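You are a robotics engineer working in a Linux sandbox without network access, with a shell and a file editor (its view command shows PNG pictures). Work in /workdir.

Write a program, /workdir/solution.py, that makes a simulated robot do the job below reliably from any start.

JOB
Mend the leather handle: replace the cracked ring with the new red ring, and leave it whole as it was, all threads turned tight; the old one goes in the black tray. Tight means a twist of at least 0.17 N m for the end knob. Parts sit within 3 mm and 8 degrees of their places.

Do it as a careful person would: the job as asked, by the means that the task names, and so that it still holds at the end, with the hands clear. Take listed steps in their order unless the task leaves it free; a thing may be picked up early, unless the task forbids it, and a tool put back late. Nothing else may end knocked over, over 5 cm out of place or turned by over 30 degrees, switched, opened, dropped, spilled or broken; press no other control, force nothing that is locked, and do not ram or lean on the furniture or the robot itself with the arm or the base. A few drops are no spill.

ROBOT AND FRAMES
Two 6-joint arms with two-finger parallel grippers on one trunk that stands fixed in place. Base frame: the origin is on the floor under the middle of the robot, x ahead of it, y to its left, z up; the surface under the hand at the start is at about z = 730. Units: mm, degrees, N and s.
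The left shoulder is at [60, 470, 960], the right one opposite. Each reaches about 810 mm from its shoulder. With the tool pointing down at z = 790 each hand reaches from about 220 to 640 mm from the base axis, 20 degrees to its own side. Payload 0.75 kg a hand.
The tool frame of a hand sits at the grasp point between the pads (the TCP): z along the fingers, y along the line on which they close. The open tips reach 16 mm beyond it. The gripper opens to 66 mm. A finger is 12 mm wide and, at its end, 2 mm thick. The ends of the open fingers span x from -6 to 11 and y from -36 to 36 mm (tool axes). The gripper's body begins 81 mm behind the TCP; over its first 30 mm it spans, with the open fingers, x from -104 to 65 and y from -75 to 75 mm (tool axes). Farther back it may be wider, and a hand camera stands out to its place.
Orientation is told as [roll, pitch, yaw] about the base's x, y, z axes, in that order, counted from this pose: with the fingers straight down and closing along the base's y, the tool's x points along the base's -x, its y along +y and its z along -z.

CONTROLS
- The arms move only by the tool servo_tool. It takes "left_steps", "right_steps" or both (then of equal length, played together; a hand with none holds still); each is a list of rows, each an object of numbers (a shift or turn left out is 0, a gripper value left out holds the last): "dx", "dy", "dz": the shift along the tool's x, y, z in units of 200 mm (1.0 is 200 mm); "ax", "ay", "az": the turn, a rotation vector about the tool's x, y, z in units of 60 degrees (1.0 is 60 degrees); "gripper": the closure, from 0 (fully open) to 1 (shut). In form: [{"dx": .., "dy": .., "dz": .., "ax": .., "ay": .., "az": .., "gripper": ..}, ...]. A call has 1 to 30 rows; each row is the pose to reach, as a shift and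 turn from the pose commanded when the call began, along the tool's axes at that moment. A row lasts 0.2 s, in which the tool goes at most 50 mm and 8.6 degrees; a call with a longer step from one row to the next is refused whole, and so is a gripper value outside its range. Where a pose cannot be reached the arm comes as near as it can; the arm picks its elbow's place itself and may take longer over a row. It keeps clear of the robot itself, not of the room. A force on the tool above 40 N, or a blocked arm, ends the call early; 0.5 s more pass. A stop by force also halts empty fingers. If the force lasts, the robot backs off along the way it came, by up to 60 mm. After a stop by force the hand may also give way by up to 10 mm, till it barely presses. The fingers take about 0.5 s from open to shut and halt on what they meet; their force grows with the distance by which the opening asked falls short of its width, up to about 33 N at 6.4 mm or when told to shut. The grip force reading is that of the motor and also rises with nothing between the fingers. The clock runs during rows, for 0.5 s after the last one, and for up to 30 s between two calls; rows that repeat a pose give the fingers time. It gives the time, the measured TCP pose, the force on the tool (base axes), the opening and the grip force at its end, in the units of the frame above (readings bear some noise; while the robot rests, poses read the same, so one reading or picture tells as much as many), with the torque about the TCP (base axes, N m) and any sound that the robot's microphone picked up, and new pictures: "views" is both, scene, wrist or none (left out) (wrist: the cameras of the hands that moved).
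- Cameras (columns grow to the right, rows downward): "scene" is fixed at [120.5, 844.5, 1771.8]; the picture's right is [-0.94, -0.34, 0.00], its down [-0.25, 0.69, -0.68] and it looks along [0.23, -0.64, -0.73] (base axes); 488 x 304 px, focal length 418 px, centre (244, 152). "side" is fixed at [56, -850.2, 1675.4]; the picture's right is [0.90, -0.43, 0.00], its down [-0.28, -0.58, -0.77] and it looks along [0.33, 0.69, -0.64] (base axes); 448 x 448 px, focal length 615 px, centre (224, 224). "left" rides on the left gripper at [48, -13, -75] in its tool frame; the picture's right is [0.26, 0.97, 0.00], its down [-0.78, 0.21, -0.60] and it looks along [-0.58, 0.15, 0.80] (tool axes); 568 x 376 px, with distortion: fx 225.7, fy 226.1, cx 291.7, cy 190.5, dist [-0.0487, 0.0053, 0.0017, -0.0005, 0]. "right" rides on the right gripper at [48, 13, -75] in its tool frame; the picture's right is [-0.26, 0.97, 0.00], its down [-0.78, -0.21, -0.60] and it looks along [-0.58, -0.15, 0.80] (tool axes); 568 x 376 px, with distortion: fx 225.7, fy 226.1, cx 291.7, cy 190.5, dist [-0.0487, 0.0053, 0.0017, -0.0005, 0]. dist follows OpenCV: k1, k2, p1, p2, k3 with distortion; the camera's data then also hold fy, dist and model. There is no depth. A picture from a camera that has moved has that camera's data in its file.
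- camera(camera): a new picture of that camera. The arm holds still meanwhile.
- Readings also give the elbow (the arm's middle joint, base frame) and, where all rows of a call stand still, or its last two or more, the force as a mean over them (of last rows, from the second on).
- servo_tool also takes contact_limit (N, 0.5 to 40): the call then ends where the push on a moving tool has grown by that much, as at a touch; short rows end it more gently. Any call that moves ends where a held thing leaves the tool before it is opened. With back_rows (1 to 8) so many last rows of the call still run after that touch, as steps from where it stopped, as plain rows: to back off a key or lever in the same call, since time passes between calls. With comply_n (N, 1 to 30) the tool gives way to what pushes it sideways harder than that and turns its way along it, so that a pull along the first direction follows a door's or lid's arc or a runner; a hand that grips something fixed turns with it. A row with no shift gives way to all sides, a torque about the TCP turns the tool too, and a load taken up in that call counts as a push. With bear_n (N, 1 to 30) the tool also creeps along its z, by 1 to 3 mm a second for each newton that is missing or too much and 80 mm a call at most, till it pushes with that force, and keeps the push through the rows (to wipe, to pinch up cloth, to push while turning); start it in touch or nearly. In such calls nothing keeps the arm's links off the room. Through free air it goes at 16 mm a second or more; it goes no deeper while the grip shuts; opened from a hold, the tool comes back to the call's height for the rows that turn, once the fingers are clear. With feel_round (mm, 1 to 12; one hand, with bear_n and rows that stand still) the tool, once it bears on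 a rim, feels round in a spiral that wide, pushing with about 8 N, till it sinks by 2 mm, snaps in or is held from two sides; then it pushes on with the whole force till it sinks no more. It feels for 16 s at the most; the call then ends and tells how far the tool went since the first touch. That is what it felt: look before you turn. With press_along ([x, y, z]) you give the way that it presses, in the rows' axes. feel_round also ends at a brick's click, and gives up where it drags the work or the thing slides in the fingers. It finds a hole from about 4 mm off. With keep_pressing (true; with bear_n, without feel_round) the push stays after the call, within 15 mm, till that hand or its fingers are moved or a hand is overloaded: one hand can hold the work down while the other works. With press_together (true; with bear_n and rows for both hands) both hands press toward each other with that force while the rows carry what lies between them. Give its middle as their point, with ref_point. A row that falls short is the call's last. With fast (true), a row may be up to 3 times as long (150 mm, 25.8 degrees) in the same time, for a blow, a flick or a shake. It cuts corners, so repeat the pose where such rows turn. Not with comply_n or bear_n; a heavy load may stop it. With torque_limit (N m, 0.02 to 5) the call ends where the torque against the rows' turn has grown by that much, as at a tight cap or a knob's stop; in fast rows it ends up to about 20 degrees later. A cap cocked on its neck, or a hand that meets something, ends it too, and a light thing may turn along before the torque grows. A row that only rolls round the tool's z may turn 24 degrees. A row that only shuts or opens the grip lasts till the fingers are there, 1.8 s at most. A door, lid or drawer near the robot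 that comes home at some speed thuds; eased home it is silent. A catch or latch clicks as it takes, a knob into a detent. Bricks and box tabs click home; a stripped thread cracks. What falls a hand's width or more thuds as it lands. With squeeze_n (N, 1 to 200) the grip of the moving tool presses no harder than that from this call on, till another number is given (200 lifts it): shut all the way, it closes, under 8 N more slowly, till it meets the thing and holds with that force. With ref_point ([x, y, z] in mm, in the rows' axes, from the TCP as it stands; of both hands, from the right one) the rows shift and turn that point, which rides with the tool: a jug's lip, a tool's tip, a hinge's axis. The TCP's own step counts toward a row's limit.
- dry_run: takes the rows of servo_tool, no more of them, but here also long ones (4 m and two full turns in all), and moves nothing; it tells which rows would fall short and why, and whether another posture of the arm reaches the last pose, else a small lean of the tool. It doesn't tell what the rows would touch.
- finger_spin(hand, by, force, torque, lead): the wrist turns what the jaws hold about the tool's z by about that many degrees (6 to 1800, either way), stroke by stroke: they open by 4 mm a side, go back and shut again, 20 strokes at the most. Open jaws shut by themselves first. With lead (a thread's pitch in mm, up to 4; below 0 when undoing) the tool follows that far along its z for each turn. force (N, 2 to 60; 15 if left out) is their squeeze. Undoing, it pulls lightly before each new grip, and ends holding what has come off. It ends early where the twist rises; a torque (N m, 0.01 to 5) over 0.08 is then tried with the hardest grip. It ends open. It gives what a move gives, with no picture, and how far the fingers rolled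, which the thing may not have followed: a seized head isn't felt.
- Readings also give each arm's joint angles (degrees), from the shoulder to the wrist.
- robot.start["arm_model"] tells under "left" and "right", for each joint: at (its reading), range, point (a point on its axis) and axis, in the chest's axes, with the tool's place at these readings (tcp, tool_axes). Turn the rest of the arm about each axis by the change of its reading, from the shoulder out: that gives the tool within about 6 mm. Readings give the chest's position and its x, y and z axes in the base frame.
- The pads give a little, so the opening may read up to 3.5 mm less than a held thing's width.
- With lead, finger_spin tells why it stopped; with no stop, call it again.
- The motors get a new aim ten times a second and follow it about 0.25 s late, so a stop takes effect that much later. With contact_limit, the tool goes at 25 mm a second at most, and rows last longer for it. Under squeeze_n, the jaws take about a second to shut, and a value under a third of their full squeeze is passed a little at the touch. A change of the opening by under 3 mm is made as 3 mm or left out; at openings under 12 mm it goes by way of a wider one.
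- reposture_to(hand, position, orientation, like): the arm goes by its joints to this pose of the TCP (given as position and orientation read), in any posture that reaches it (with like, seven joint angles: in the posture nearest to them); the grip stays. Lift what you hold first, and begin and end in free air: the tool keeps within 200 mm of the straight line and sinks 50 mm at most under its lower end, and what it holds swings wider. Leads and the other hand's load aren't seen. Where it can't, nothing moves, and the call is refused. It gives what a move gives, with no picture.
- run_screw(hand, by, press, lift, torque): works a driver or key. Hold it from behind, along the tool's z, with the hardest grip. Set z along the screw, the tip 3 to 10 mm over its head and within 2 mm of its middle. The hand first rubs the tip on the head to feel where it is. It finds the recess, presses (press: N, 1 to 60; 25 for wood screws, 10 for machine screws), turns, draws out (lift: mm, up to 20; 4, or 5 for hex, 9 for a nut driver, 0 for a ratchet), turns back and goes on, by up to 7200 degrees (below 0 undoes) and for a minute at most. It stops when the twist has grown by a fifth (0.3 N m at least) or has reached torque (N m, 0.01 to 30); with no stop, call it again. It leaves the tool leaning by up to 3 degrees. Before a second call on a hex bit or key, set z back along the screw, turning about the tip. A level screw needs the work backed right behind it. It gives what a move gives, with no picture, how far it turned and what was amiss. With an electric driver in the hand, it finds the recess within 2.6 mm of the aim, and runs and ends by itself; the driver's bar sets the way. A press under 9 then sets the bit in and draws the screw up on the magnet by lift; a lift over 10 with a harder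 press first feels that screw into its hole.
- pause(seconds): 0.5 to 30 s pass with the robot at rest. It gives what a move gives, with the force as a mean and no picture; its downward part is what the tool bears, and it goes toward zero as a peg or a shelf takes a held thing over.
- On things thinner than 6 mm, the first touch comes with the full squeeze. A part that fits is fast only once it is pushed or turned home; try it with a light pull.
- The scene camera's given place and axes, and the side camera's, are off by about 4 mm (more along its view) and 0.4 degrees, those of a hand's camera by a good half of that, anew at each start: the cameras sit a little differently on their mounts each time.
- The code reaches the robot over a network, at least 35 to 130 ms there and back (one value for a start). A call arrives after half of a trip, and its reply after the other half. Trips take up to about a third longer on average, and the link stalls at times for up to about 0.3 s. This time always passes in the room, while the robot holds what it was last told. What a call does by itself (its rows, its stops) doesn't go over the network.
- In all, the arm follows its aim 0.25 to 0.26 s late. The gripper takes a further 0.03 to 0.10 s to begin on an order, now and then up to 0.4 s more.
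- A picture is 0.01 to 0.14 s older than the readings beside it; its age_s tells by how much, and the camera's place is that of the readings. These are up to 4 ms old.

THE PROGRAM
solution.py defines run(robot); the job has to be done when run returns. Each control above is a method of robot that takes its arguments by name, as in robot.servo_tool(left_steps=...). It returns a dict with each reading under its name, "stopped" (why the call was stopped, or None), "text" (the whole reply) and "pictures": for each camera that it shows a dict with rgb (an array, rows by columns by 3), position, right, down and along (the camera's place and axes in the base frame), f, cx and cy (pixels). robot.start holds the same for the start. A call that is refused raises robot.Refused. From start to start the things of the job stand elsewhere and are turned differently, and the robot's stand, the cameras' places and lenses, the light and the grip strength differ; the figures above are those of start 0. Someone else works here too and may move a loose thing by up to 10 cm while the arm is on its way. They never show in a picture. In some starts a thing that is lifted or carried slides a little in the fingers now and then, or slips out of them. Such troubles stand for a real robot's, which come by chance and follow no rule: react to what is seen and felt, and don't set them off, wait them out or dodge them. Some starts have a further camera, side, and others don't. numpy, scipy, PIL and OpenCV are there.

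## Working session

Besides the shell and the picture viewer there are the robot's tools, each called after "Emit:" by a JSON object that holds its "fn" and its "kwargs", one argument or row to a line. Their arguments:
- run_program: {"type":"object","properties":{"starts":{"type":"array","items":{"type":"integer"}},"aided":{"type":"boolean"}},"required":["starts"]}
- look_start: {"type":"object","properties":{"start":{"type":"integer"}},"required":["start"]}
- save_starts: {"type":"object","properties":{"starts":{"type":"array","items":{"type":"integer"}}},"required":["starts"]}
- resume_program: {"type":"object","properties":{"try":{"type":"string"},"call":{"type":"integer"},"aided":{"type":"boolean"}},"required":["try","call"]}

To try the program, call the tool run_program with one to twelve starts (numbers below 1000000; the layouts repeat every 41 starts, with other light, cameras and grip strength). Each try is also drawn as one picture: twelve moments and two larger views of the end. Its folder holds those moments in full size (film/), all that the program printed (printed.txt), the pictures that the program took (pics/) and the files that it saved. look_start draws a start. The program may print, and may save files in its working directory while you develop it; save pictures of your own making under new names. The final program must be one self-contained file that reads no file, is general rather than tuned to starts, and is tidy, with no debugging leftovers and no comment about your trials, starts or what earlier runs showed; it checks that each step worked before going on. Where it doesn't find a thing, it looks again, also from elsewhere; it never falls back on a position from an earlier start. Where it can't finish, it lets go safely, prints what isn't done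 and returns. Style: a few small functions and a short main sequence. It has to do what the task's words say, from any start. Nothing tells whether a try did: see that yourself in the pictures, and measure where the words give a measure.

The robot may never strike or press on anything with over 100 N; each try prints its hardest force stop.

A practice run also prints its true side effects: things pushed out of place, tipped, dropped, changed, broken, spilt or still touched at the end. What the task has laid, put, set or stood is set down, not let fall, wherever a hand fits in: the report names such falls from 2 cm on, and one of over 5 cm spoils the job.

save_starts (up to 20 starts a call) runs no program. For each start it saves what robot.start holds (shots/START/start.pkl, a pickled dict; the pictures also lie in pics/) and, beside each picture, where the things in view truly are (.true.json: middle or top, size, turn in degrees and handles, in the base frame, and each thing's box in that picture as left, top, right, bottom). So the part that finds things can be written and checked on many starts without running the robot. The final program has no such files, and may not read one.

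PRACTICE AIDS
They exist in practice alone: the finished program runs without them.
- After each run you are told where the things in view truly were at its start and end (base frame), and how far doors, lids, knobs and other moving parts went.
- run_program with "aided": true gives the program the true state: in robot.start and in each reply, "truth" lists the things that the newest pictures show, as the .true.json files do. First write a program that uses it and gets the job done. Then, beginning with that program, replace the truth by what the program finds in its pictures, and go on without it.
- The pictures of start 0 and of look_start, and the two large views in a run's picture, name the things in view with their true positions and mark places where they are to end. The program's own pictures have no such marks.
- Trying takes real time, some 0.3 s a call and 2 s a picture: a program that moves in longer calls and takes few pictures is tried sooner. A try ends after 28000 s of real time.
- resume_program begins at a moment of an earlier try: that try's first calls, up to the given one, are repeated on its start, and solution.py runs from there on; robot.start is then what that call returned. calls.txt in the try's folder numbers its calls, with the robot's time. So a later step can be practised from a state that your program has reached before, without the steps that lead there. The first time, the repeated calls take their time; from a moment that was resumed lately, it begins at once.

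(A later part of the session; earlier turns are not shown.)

Emit:
{"fn": "run_program", "kwargs": {
  "starts": [1,7,35,37,13,6,8,9,11,12,14,15],
  "aided": true
}}

```text
start 1: the program ran to its end; ended at 1092 s after 505 calls; force stops 0; side effects: none; picture: runs/018_start1/film.png
truly, at the start (base frame, mm): handle vice middle [374.0, 62.0, 825.0], turned -96.0 degrees; brown ring middle [373.0, 63.0, 801.0], turned -96.0 degrees; cream ring middle [373.0, 63.0, 815.0], turned -96.0 degrees; red ring middle [342.0, 347.0, 741.0], turned -77.0 degrees; cream ring middle [373.0, 63.0, 843.0], turned -96.0 degrees; green ring middle [373.0, 63.0, 857.0], turned -96.0 degrees; cream ring middle [373.0, 63.0, 871.0], turned -96.0 degrees; brown ring middle [373.0, 63.0, 885.0], turned -96.0 degrees; ferrule middle [373.0, 63.0, 897.0], turned -96.0 degrees; strap lug middle [372.0, 52.0, 906.0], turned -96.0 degrees; end knob middle [373.0, 63.0, 921.0], turned -96.0 degrees; cracked ring middle [373.0, 63.0, 829.0], turned -96.0 degrees; black tray top [419.0, -240.0, 734.0], turned -101.0 degrees; spares tray middle [342.0, 347.0, 737.0], turned -77.0 degrees; black tray middle [419.0, -240.0, 737.0], turned -101.0 degrees
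truly, at the end (base frame, mm): handle vice middle [372.0, 62.0, 825.0], turned -98.0 degrees; brown ring middle [371.0, 62.0, 801.0], turned -98.0 degrees; cream ring middle [371.0, 62.0, 815.0], turned -98.0 degrees; red ring middle [371.0, 62.0, 829.0], turned -106.0 degrees; cream ring middle [372.0, 62.0, 843.0], turned -91.0 degrees; green ring middle [371.0, 62.0, 857.0], turned -95.0 degrees; cream ring middle [371.0, 62.0, 871.0], turned -95.0 degrees; brown ring middle [371.0, 62.0, 885.0], turned -67.0 degrees; ferrule middle [371.0, 62.0, 897.0], turned -67.0 degrees; strap lug middle [369.0, 52.0, 906.0], turned -98.0 degrees; end knob middle [371.0, 62.0, 921.0], turned 148.0 degrees; cracked ring middle [426.0, -241.0, 741.0], turned -82.0 degrees; black tray top [420.0, -240.0, 734.0], turned -101.0 degrees; spares tray middle [342.0, 347.0, 737.0], turned -77.0 degrees
The handle is mended.

start 7: the program ran to its end; ended at 1166 s after 552 calls; force stops 0; side effects: none; picture: runs/018_start7/film.png
truly, at the start (base frame, mm): handle vice middle [443.0, 122.0, 825.0], turned -85.0 degrees; brown ring middle [442.0, 122.0, 801.0], turned -85.0 degrees; cream ring middle [442.0, 122.0, 815.0], turned -85.0 degrees; red ring middle [370.0, 391.0, 741.0], turned -86.0 degrees; cream ring middle [442.0, 122.0, 843.0], turned -85.0 degrees; green ring middle [442.0, 122.0, 857.0], turned -85.0 degrees; cream ring middle [442.0, 122.0, 871.0], turned -85.0 degrees; brown ring middle [442.0, 122.0, 885.0], turned -85.0 degrees; ferrule middle [442.0, 122.0, 897.0], turned -85.0 degrees; strap lug middle [443.0, 112.0, 906.0], turned -85.0 degrees; end knob middle [442.0, 122.0, 921.0], turned -85.0 degrees; cracked ring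 middle [442.0, 122.0, 829.0], turned -85.0 degrees; black tray top [374.0, -199.0, 734.0], turned -90.0 degrees; spares tray middle [370.0, 391.0, 737.0], turned -86.0 degrees; black tray middle [374.0, -199.0, 737.0], turned -90.0 degrees; leaflet middle [717.0, 128.0, 863.0], turned -83.0 degrees
truly, at the end (base frame, mm): handle vice middle [443.0, 123.0, 825.0], turned -85.0 degrees; brown ring middle [442.0, 123.0, 801.0], turned -85.0 degrees; cream ring middle [442.0, 123.0, 815.0], turned -85.0 degrees; red ring middle [441.0, 123.0, 829.0], turned -114.0 degrees; cream ring middle [441.0, 122.0, 843.0], turned -78.0 degrees; green ring middle [441.0, 123.0, 857.0], turned -85.0 degrees; cream ring middle [441.0, 123.0, 871.0], turned -83.0 degrees; brown ring middle [441.0, 123.0, 885.0], turned -6.0 degrees; ferrule middle [441.0, 122.0, 897.0], turned -56.0 degrees; strap lug middle [443.0, 112.0, 906.0], turned -83.0 degrees; end knob middle [442.0, 123.0, 921.0], turned 116.0 degrees; cracked ring middle [383.0, -200.0, 741.0], turned 98.0 degrees; black tray top [374.0, -199.0, 734.0], turned -90.0 degrees; spares tray middle [370.0, 391.0, 737.0], turned -86.0 degrees
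put on the lug: the lug has shifted in the fingers
The handle is mended.

start 35: the program ran to its end; ended at 1057 s after 499 calls; force stops 0; side effects: none; picture: runs/018_start35/film.png
truly, at the start (base frame, mm): handle vice middle [387.0, 221.0, 825.0], turned -108.0 degrees; brown ring middle [386.0, 221.0, 801.0], turned -108.0 degrees; cream ring middle [386.0, 221.0, 815.0], turned -108.0 degrees; red ring middle [378.0, 506.0, 741.0], turned -75.0 degrees; cream ring middle [386.0, 221.0, 843.0], turned -108.0 degrees; green ring middle [386.0, 221.0, 857.0], turned -108.0 degrees; cream ring middle [386.0, 221.0, 871.0], turned -108.0 degrees; brown ring middle [386.0, 221.0, 885.0], turned -108.0 degrees; ferrule middle [386.0, 221.0, 897.0], turned -108.0 degrees; strap lug middle [383.0, 211.0, 906.0], turned -108.0 degrees; end knob middle [386.0, 221.0, 921.0], turned -108.0 degrees; cracked ring middle [386.0, 221.0, 829.0], turned -108.0 degrees; black tray top [383.0, -79.0, 734.0], turned -86.0 degrees; black tray middle [383.0, -79.0, 737.0], turned -86.0 degrees; leaflet middle [660.0, 99.0, 863.0], turned -86.0 degrees
truly, at the end (base frame, mm): handle vice middle [387.0, 221.0, 825.0], turned -108.0 degrees; brown ring middle [386.0, 221.0, 801.0], turned -108.0 degrees; cream ring middle [386.0, 221.0, 815.0], turned -108.0 degrees; red ring middle [386.0, 222.0, 829.0], turned -117.0 degrees; cream ring middle [385.0, 221.0, 843.0], turned -97.0 degrees; green ring middle [385.0, 221.0, 857.0], turned -107.0 degrees; cream ring middle [385.0, 221.0, 871.0], turned -87.0 degrees; brown ring middle [386.0, 221.0, 885.0], turned 32.0 degrees; ferrule middle [385.0, 221.0, 897.0], turned -18.0 degrees; strap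 lug middle [382.0, 211.0, 906.0], turned -109.0 degrees; end knob middle [386.0, 221.0, 921.0], turned 128.0 degrees; cracked ring middle [389.0, -69.0, 741.0], turned -82.0 degrees; black tray top [383.0, -79.0, 734.0], turned -86.0 degrees; spares tray middle [378.0, 506.0, 737.0], turned -75.0 degrees
The handle is mended.

start 37: the program ran to its end; ended at 1043 s after 513 calls; force stops 0; side effects: none; picture: runs/018_start37/film.png
truly, at the start (base frame, mm): handle vice middle [403.0, 70.0, 825.0], turned -92.0 degrees; brown ring middle [402.0, 70.0, 801.0], turned -92.0 degrees; cream ring middle [402.0, 70.0, 815.0], turned -92.0 degrees; red ring middle [310.0, 328.0, 741.0], turned -77.0 degrees; cream ring middle [402.0, 70.0, 843.0], turned -92.0 degrees; green ring middle [402.0, 70.0, 857.0], turned -92.0 degrees; cream ring middle [402.0, 70.0, 871.0], turned -92.0 degrees; brown ring middle [402.0, 70.0, 885.0], turned -92.0 degrees; ferrule middle [402.0, 70.0, 897.0], turned -92.0 degrees; strap lug middle [402.0, 59.0, 906.0], turned -92.0 degrees; end knob middle [402.0, 70.0, 921.0], turned -92.0 degrees; cracked ring middle [402.0, 70.0, 829.0], turned -92.0 degrees; black tray top [393.0, -244.0, 734.0], turned -83.0 degrees; black tray middle [393.0, -244.0, 737.0], turned -83.0 degrees; spares tray middle [310.0, 328.0, 737.0], turned -77.0 degrees
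truly, at the end (base frame, mm): handle vice middle [403.0, 71.0, 825.0], turned -91.0 degrees; brown ring middle [402.0, 71.0, 801.0], turned -91.0 degrees; cream ring middle [402.0, 71.0, 815.0], turned -91.0 degrees; red ring middle [402.0, 71.0, 829.0], turned -127.0 degrees; cream ring middle [402.0, 71.0, 843.0], turned -91.0 degrees; green ring middle [402.0, 71.0, 857.0], turned -91.0 degrees; cream ring middle [403.0, 71.0, 871.0], turned -92.0 degrees; brown ring middle [402.0, 71.0, 885.0], turned -64.0 degrees; ferrule middle [402.0, 71.0, 897.0], turned -55.0 degrees; strap lug middle [401.0, 61.0, 906.0], turned -93.0 degrees; end knob middle [402.0, 71.0, 921.0], turned -74.0 degrees; cracked ring middle [402.0, -243.0, 741.0], turned -172.0 degrees; black tray top [393.0, -244.0, 734.0], turned -83.0 degrees; spares tray middle [310.0, 328.0, 737.0], turned -77.0 degrees; black tray middle [393.0, -244.0, 737.0], turned -83.0 degrees
The handle is mended.

start 13: the program ran to its end; ended at 988 s after 477 calls; force stops 0; side effects: none; picture: runs/018_start13/film.png
truly, at the start (base frame, mm): handle vice middle [360.0, 105.0, 825.0], turned -90.0 degrees; brown ring middle [359.0, 105.0, 801.0], turned -90.0 degrees; cream ring middle [359.0, 105.0, 815.0], turned -90.0 degrees; red ring middle [347.0, 381.0, 741.0], turned -90.0 degrees; cream ring middle [359.0, 105.0, 843.0], turned -90.0 degrees; green ring middle [359.0, 105.0, 857.0], turned -90.0 degrees; cream ring middle [359.0, 105.0, 871.0], turned -90.0 degrees; brown ring middle [359.0, 105.0, 885.0], turned -90.0 degrees; ferrule middle [359.0, 105.0, 897.0], turned -90.0 degrees; strap lug middle [359.0, 94.0, 906.0], turned -90.0 degrees; end knob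 middle [359.0, 105.0, 921.0], turned -90.0 degrees; cracked ring middle [359.0, 105.0, 829.0], turned -90.0 degrees; black tray top [360.0, -165.0, 734.0], turned -90.0 degrees; black tray middle [360.0, -165.0, 737.0], turned -90.0 degrees; spares tray middle [347.0, 381.0, 737.0], turned -90.0 degrees
truly, at the end (base frame, mm): handle vice middle [359.0, 105.0, 825.0], turned -91.0 degrees; brown ring middle [358.0, 105.0, 801.0], turned -91.0 degrees; cream ring middle [358.0, 105.0, 815.0], turned -91.0 degrees; red ring middle [358.0, 105.0, 829.0], turned -124.0 degrees; cream ring middle [358.0, 105.0, 843.0], turned -156.0 degrees; green ring middle [357.0, 105.0, 857.0], turned -90.0 degrees; cream ring middle [358.0, 105.0, 871.0], turned -88.0 degrees; brown ring middle [357.0, 105.0, 885.0], turned -63.0 degrees; ferrule middle [357.0, 105.0, 897.0], turned -63.0 degrees; strap lug middle [357.0, 95.0, 906.0], turned -90.0 degrees; end knob middle [358.0, 105.0, 921.0], turned 151.0 degrees; cracked ring middle [368.0, -167.0, 741.0], turned 167.0 degrees; black tray top [360.0, -165.0, 734.0], turned -90.0 degrees; spares tray middle [347.0, 381.0, 737.0], turned -90.0 degrees
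The handle is mended.

start 6: the program ran to its end; ended at 1336 s after 583 calls; force stops 0; side effects: none; picture: runs/018_start6/film.png
truly, at the start (base frame, mm): handle vice middle [388.0, 224.0, 825.0], turned -90.0 degrees; brown ring middle [387.0, 224.0, 801.0], turned -90.0 degrees; cream ring middle [387.0, 224.0, 815.0], turned -90.0 degrees; red ring middle [312.0, 486.0, 741.0], turned -81.0 degrees; cream ring middle [387.0, 224.0, 843.0], turned -90.0 degrees; green ring middle [387.0, 224.0, 857.0], turned -90.0 degrees; cream ring middle [387.0, 224.0, 871.0], turned -90.0 degrees; brown ring middle [387.0, 224.0, 885.0], turned -90.0 degrees; ferrule middle [387.0, 224.0, 897.0], turned -90.0 degrees; strap lug middle [387.0, 213.0, 906.0], turned -90.0 degrees; end knob middle [387.0, 224.0, 921.0], turned -90.0 degrees; cracked ring middle [387.0, 224.0, 829.0], turned -90.0 degrees; black tray top [401.0, -98.0, 734.0], turned -77.0 degrees; black tray middle [401.0, -98.0, 737.0], turned -77.0 degrees; spares tray middle [312.0, 486.0, 737.0], turned -81.0 degrees
truly, at the end (base frame, mm): handle vice middle [389.0, 224.0, 825.0], turned -90.0 degrees; brown ring middle [388.0, 224.0, 801.0], turned -90.0 degrees; cream ring middle [388.0, 224.0, 815.0], turned -90.0 degrees; red ring middle [387.0, 224.0, 829.0], turned -120.0 degrees; cream ring middle [387.0, 224.0, 843.0], turned -59.0 degrees; green ring middle [387.0, 224.0, 857.0], turned -86.0 degrees; cream ring middle [387.0, 224.0, 871.0], turned 68.0 degrees; brown ring middle [387.0, 224.0, 885.0], turned -61.0 degrees; ferrule middle [387.0, 223.0, 897.0], turned -76.0 degrees; strap lug middle [387.0, 213.0, 906.0], turned -90.0 degrees; end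 knob middle [388.0, 224.0, 921.0], turned 164.0 degrees; cracked ring middle [407.0, -97.0, 741.0], turned 3.0 degrees; black tray top [401.0, -98.0, 734.0], turned -77.0 degrees; spares tray middle [312.0, 486.0, 737.0], turned -81.0 degrees
discard the cracked ring: a part slipped out of the fingers
put on the ferrule: the ferrule does not come to rest in its place
The handle is mended.

start 8: the program ran to its end; ended at 1387 s after 672 calls; force stops 0; side effects: none; picture: runs/018_start8/film.png
truly, at the start (base frame, mm): handle vice middle [456.0, 115.0, 825.0], turned -101.0 degrees; brown ring middle [455.0, 115.0, 801.0], turned -101.0 degrees; cream ring middle [455.0, 115.0, 815.0], turned -101.0 degrees; red ring middle [362.0, 410.0, 741.0], turned -84.0 degrees; cream ring middle [455.0, 115.0, 843.0], turned -101.0 degrees; green ring middle [455.0, 115.0, 857.0], turned -101.0 degrees; cream ring middle [455.0, 115.0, 871.0], turned -101.0 degrees; brown ring middle [455.0, 115.0, 885.0], turned -101.0 degrees; ferrule middle [455.0, 115.0, 897.0], turned -101.0 degrees; strap lug middle [453.0, 104.0, 906.0], turned -101.0 degrees; end knob middle [455.0, 115.0, 921.0], turned -101.0 degrees; cracked ring middle [455.0, 115.0, 829.0], turned -101.0 degrees; black tray top [415.0, -183.0, 734.0], turned -91.0 degrees; black tray middle [415.0, -183.0, 737.0], turned -91.0 degrees; spares tray middle [362.0, 410.0, 737.0], turned -84.0 degrees
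truly, at the end (base frame, mm): handle vice middle [456.0, 115.0, 825.0], turned -101.0 degrees; brown ring middle [455.0, 115.0, 801.0], turned -101.0 degrees; cream ring middle [455.0, 116.0, 815.0], turned -101.0 degrees; red ring middle [455.0, 116.0, 829.0], turned -114.0 degrees; cream ring middle [455.0, 115.0, 843.0], turned -101.0 degrees; green ring middle [455.0, 115.0, 857.0], turned -101.0 degrees; cream ring middle [455.0, 116.0, 871.0], turned -94.0 degrees; brown ring middle [455.0, 116.0, 885.0], turned -118.0 degrees; ferrule middle [454.0, 115.0, 897.0], turned -110.0 degrees; strap lug middle [453.0, 105.0, 906.0], turned -100.0 degrees; end knob middle [455.0, 115.0, 921.0], turned -94.0 degrees; cracked ring middle [427.0, -179.0, 741.0], turned 121.0 degrees; black tray top [415.0, -183.0, 734.0], turned -91.0 degrees; spares tray middle [362.0, 410.0, 737.0], turned -84.0 degrees
take off the ferrule: a part slipped out of the fingers
discard the cracked ring: the fingers missed the cracked ring
discard the cracked ring: the fingers missed the cracked ring
screw on the knob: a part slipped out of the fingers
The handle is mended.

start 9: the program ran to its end; ended at 957 s after 460 calls; force stops 0; side effects: none; picture: runs/018_start9/film.png
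truly, at the start (base frame, mm): handle vice middle [384.0, 121.0, 825.0], turned -114.0 degrees; brown ring middle [383.0, 122.0, 801.0], turned -114.0 degrees; cream ring middle [383.0, 122.0, 815.0], turned -114.0 degrees; red ring middle [348.0, 406.0, 741.0], turned -93.0 degrees; cream ring middle [383.0, 122.0, 843.0], turned -114.0 degrees; green ring middle [383.0, 122.0, 857.0], turned -114.0 degrees; cream ring middle [383.0, 122.0, 871.0], turned -114.0 degrees; brown ring middle [383.0, 122.0, 885.0], turned -114.0 degrees; ferrule middle [383.0, 122.0, 897.0], turned -114.0 degrees; strap lug middle [379.0, 112.0, 906.0], turned -114.0 degrees; end knob middle [383.0, 122.0, 921.0], turned -114.0 degrees; cracked ring middle [383.0, 122.0, 829.0], turned -114.0 degrees; black tray top [422.0, -198.0, 734.0], turned -75.0 degrees; black tray middle [422.0, -198.0, 737.0], turned -75.0 degrees; spares tray middle [348.0, 406.0, 737.0], turned -93.0 degrees; leaflet middle [650.0, 9.0, 863.0], turned -89.0 degrees
truly, at the end (base frame, mm): handle vice middle [383.0, 122.0, 825.0], turned -114.0 degrees; brown ring middle [382.0, 122.0, 801.0], turned -114.0 degrees; cream ring middle [382.0, 122.0, 815.0], turned -114.0 degrees; red ring middle [382.0, 122.0, 829.0], turned -126.0 degrees; cream ring middle [382.0, 122.0, 843.0], turned -115.0 degrees; green ring middle [382.0, 122.0, 857.0], turned -93.0 degrees; cream ring middle [382.0, 123.0, 871.0], turned -124.0 degrees; brown ring middle [382.0, 123.0, 885.0], turned -114.0 degrees; ferrule middle [382.0, 123.0, 897.0], turned -117.0 degrees; strap lug middle [378.0, 113.0, 906.0], turned -112.0 degrees; end knob middle [382.0, 122.0, 921.0], turned -25.0 degrees; cracked ring middle [433.0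, -192.0, 741.0], turned -93.0 degrees; black tray top [422.0, -198.0, 734.0], turned -75.0 degrees; spares tray middle [348.0, 406.0, 737.0], turned -93.0 degrees
The handle is mended.

start 11: the program ran to its end; ended at 2052 s after 974 calls; force stops 0; side effects: none; picture: runs/018_start11/film.png
truly, at the start (base frame, mm): handle vice middle [478.0, 78.0, 825.0], turned -96.0 degrees; brown ring middle [477.0, 78.0, 801.0], turned -96.0 degrees; cream ring middle [477.0, 78.0, 815.0], turned -96.0 degrees; red ring middle [414.0, 328.0, 741.0], turned -97.0 degrees; cream ring middle [477.0, 78.0, 843.0], turned -96.0 degrees; green ring middle [477.0, 78.0, 857.0], turned -96.0 degrees; cream ring middle [477.0, 78.0, 871.0], turned -96.0 degrees; brown ring middle [477.0, 78.0, 885.0], turned -96.0 degrees; ferrule middle [477.0, 78.0, 897.0], turned -96.0 degrees; strap lug middle [476.0, 68.0, 906.0], turned -96.0 degrees; end knob middle [477.0, 78.0, 921.0], turned -96.0 degrees; cracked ring middle [477.0, 78.0, 829.0], turned -96.0 degrees; black tray top [475.0, -233.0, 734.0], turned -95.0 degrees; spares tray middle [414.0, 328.0, 737.0], turned -97.0 degrees; black tray middle [475.0, -233.0, 737.0], turned -95.0 degrees
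truly, at the end (base frame, mm): handle vice middle [478.0, 78.0, 825.0], turned -97.0 degrees; brown ring middle [477.0, 78.0, 801.0], turned -97.0 degrees; cream ring middle [477.0, 78.0, 815.0], turned -97.0 degrees; red ring middle [477.0, 79.0, 829.0], turned -88.0 degrees; cream ring middle [477.0, 79.0, 843.0], turned -40.0 degrees; green ring middle [477.0, 79.0, 857.0], turned -96.0 degrees; cream ring middle [477.0, 79.0, 871.0], turned -81.0 degrees; brown ring middle [477.0, 79.0, 885.0], turned 16.0 degrees; ferrule middle [477.0, 79.0, 897.0], turned -145.0 degrees; strap lug middle [475.0, 69.0, 906.0], turned -96.0 degrees; end knob middle [477.0, 78.0, 921.0], turned -113.0 degrees; cracked ring middle [477.0, -236.0, 741.0], turned 3.0 degrees; black tray top [475.0, -233.0, 734.0], turned -95.0 degrees
put on the brown ring: the brown ring has shifted in the fingers
put on the ferrule: the ferrule does not come to rest in its place
put on the ferrule: the ferrule cannot be taken where it lies
put on the ferrule: the fingers missed the ferrule
put on the ferrule: the ferrule was not found
put on the lug: the lug has shifted in the fingers
put on the lug: the lug has shifted in the fingers
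put on the lug: the lug has shifted in the fingers
put on the lug: the lug has shifted in the fingers
The handle is mended.

start 12: the program ran to its end; ended at 1473 s after 712 calls; force stops 0; side effects: none; picture: runs/018_start12/film.png
truly, at the start (base frame, mm): handle vice middle [491.0, 78.0, 825.0], turned -92.0 degrees; brown ring middle [490.0, 78.0, 801.0], turned -92.0 degrees; cream ring middle [490.0, 78.0, 815.0], turned -92.0 degrees; red ring middle [480.0, 333.0, 741.0], turned -82.0 degrees; cream ring middle [490.0, 78.0, 843.0], turned -92.0 degrees; green ring middle [490.0, 78.0, 857.0], turned -92.0 degrees; cream ring middle [490.0, 78.0, 871.0], turned -92.0 degrees; brown ring middle [490.0, 78.0, 885.0], turned -92.0 degrees; ferrule middle [490.0, 78.0, 897.0], turned -92.0 degrees; strap lug middle [489.0, 68.0, 906.0], turned -92.0 degrees; end knob middle [490.0, 78.0, 921.0], turned -92.0 degrees; cracked ring middle [490.0, 78.0, 829.0], turned -92.0 degrees; black tray top [476.0, -240.0, 734.0], turned -97.0 degrees; black tray middle [476.0, -240.0, 737.0], turned -97.0 degrees
truly, at the end (base frame, mm): handle vice middle [489.0, 77.0, 825.0], turned -94.0 degrees; brown ring middle [488.0, 77.0, 801.0], turned -94.0 degrees; cream ring middle [487.0, 76.0, 815.0], turned -94.0 degrees; red ring middle [487.0, 77.0, 829.0], turned -77.0 degrees; cream ring middle [487.0, 77.0, 843.0], turned -31.0 degrees; green ring middle [487.0, 77.0, 857.0], turned 5.0 degrees; cream ring middle [488.0, 77.0, 871.0], turned -68.0 degrees; brown ring middle [488.0, 77.0, 885.0], turned -40.0 degrees; ferrule middle [488.0, 77.0, 897.0], turned -41.0 degrees; strap lug middle [487.0, 67.0, 906.0], turned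 -91.0 degrees; end knob middle [488.0, 77.0, 921.0], turned -152.0 degrees; cracked ring middle [482.0, -242.0, 741.0], turned -34.0 degrees; black tray top [476.0, -240.0, 734.0], turned -97.0 degrees
put on the lower cream ring: the lower cream ring has shifted in the fingers
The handle is mended.

start 14: the program ran to its end; ended at 1414 s after 716 calls; force stops 0; side effects: none; picture: runs/018_start14/film.png
truly, at the start (base frame, mm): handle vice middle [481.0, 76.0, 825.0], turned -85.0 degrees; brown ring middle [480.0, 76.0, 801.0], turned -85.0 degrees; cream ring middle [480.0, 76.0, 815.0], turned -85.0 degrees; red ring middle [425.0, 346.0, 741.0], turned -86.0 degrees; cream ring middle [480.0, 76.0, 843.0], turned -85.0 degrees; green ring middle [480.0, 76.0, 857.0], turned -85.0 degrees; cream ring middle [480.0, 76.0, 871.0], turned -85.0 degrees; brown ring middle [480.0, 76.0, 885.0], turned -85.0 degrees; ferrule middle [480.0, 76.0, 897.0], turned -85.0 degrees; strap lug middle [481.0, 65.0, 906.0], turned -85.0 degrees; end knob middle [480.0, 76.0, 921.0], turned -85.0 degrees; cracked ring middle [480.0, 76.0, 829.0], turned -85.0 degrees; black tray top [486.0, -235.0, 734.0], turned -88.0 degrees; black tray middle [486.0, -235.0, 737.0], turned -88.0 degrees; spares tray middle [425.0, 346.0, 737.0], turned -86.0 degrees
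truly, at the end (base frame, mm): handle vice middle [479.0, 75.0, 825.0], turned -86.0 degrees; brown ring middle [477.0, 75.0, 801.0], turned -86.0 degrees; cream ring middle [478.0, 75.0, 815.0], turned -86.0 degrees; red ring middle [478.0, 75.0, 829.0], turned -80.0 degrees; cream ring middle [478.0, 75.0, 843.0], turned -82.0 degrees; green ring middle [477.0, 75.0, 857.0], turned -26.0 degrees; cream ring middle [477.0, 75.0, 871.0], turned -81.0 degrees; brown ring middle [477.0, 75.0, 885.0], turned -85.0 degrees; ferrule middle [478.0, 75.0, 897.0], turned -39.0 degrees; strap lug middle [478.0, 65.0, 906.0], turned -86.0 degrees; end knob middle [478.0, 75.0, 921.0], turned -171.0 degrees; cracked ring middle [490.0, -239.0, 741.0], turned 8.0 degrees; black tray top [486.0, -235.0, 734.0], turned -88.0 degrees; spares tray middle [425.0, 346.0, 737.0], turned -86.0 degrees
The handle is mended.

start 15: the program ran to its end; ended at 507 s after 264 calls; force stops 0; side effects: hr cracked is still touched; picture: runs/018_start15/film.png
truly, at the start (base frame, mm): handle vice middle [442.0, 79.0, 825.0], turned -87.0 degrees; brown ring middle [441.0, 79.0, 801.0], turned -87.0 degrees; cream ring middle [441.0, 79.0, 815.0], turned -87.0 degrees; red ring middle [385.0, 362.0, 741.0], turned -104.0 degrees; cream ring middle [441.0, 79.0, 843.0], turned -87.0 degrees; green ring middle [441.0, 79.0, 857.0], turned -87.0 degrees; cream ring middle [441.0, 79.0, 871.0], turned -87.0 degrees; brown ring middle [441.0, 79.0, 885.0], turned -87.0 degrees; ferrule middle [441.0, 79.0, 897.0], turned -87.0 degrees; strap lug middle [442.0, 68.0, 906.0], turned -87.0 degrees; end knob middle [441.0, 79.0, 921.0], turned -87.0 degrees;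 cracked ring middle [441.0, 79.0, 829.0], turned -87.0 degrees; black tray top [430.0, -236.0, 734.0], turned -92.0 degrees; black tray middle [430.0, -236.0, 737.0], turned -92.0 degrees; spares tray middle [385.0, 362.0, 737.0], turned -104.0 degrees
truly, at the end (base frame, mm): handle vice middle [442.0, 79.0, 825.0], turned -87.0 degrees; brown ring middle [441.0, 79.0, 801.0], turned -87.0 degrees; cream ring middle [441.0, 79.0, 815.0], turned -87.0 degrees; red ring middle [385.0, 362.0, 741.0], turned -104.0 degrees; cream ring middle [372.0, 187.0, 737.0], turned -23.0 degrees; green ring middle [480.0, 379.0, 737.0], turned -52.0 degrees; cream ring middle [364.0, 245.0, 737.0], turned -47.0 degrees; brown ring middle [485.0, 212.0, 737.0], turned -71.0 degrees; ferrule middle [417.0, 229.0, 735.0], turned -44.0 degrees; strap lug middle [483.0, 307.0, 734.0], turned -103.0 degrees; end knob middle [455.0, 272.0, 741.0], turned 8.0 degrees; cracked ring middle [334.0, 102.0, 979.0], turned -124.0 degrees; black tray top [430.0, -236.0, 734.0], turned -92.0 degrees; spares tray middle [385.0, 362.0, 737.0], turned -104.0 degrees; leaflet middle [710.0, -29.0, 863.0], turned -87.0 degrees; black tray middle [430.0, -236.0, 737.0], turned -92.0 degrees
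discard the cracked ring: the right arm cannot reach [ 722. -187.  888.]
discard the cracked ring: the right arm cannot reach [ 722. -186.  889.]
discard the cracked ring: the right arm cannot reach [ 722. -186.  889.]
discard the cracked ring: the right arm cannot reach [ 722. -186.  889.]
discard the cracked ring: the right arm cannot reach [ 722. -186.  889.]
discard the cracked ring: the right arm cannot reach [ 721. -186.  889.]
discard the cracked ring: the right arm cannot reach [ 722. -186.  889.]
withdraw: the right arm cannot reach [ 722. -186.  889.]
withdraw: the right arm cannot reach [ 722. -186.  889.]
withdraw: the right arm cannot reach [ 722. -186.  889.]
withdraw: the right arm cannot reach [ 722. -186.  889.]
withdraw: the right arm cannot reach [ 722. -186.  889.]
withdraw: the right arm cannot reach [ 722. -186.  889.]
withdraw: the right arm cannot reach [ 721. -186.  889.]
Not done: discard the cracked ring; put on the red ring; put on the lower cream ring; put on the green ring; put on the upper cream ring; put on the brown ring; put on the ferrule; put on the lug; screw on the knob; tighten the knob
```

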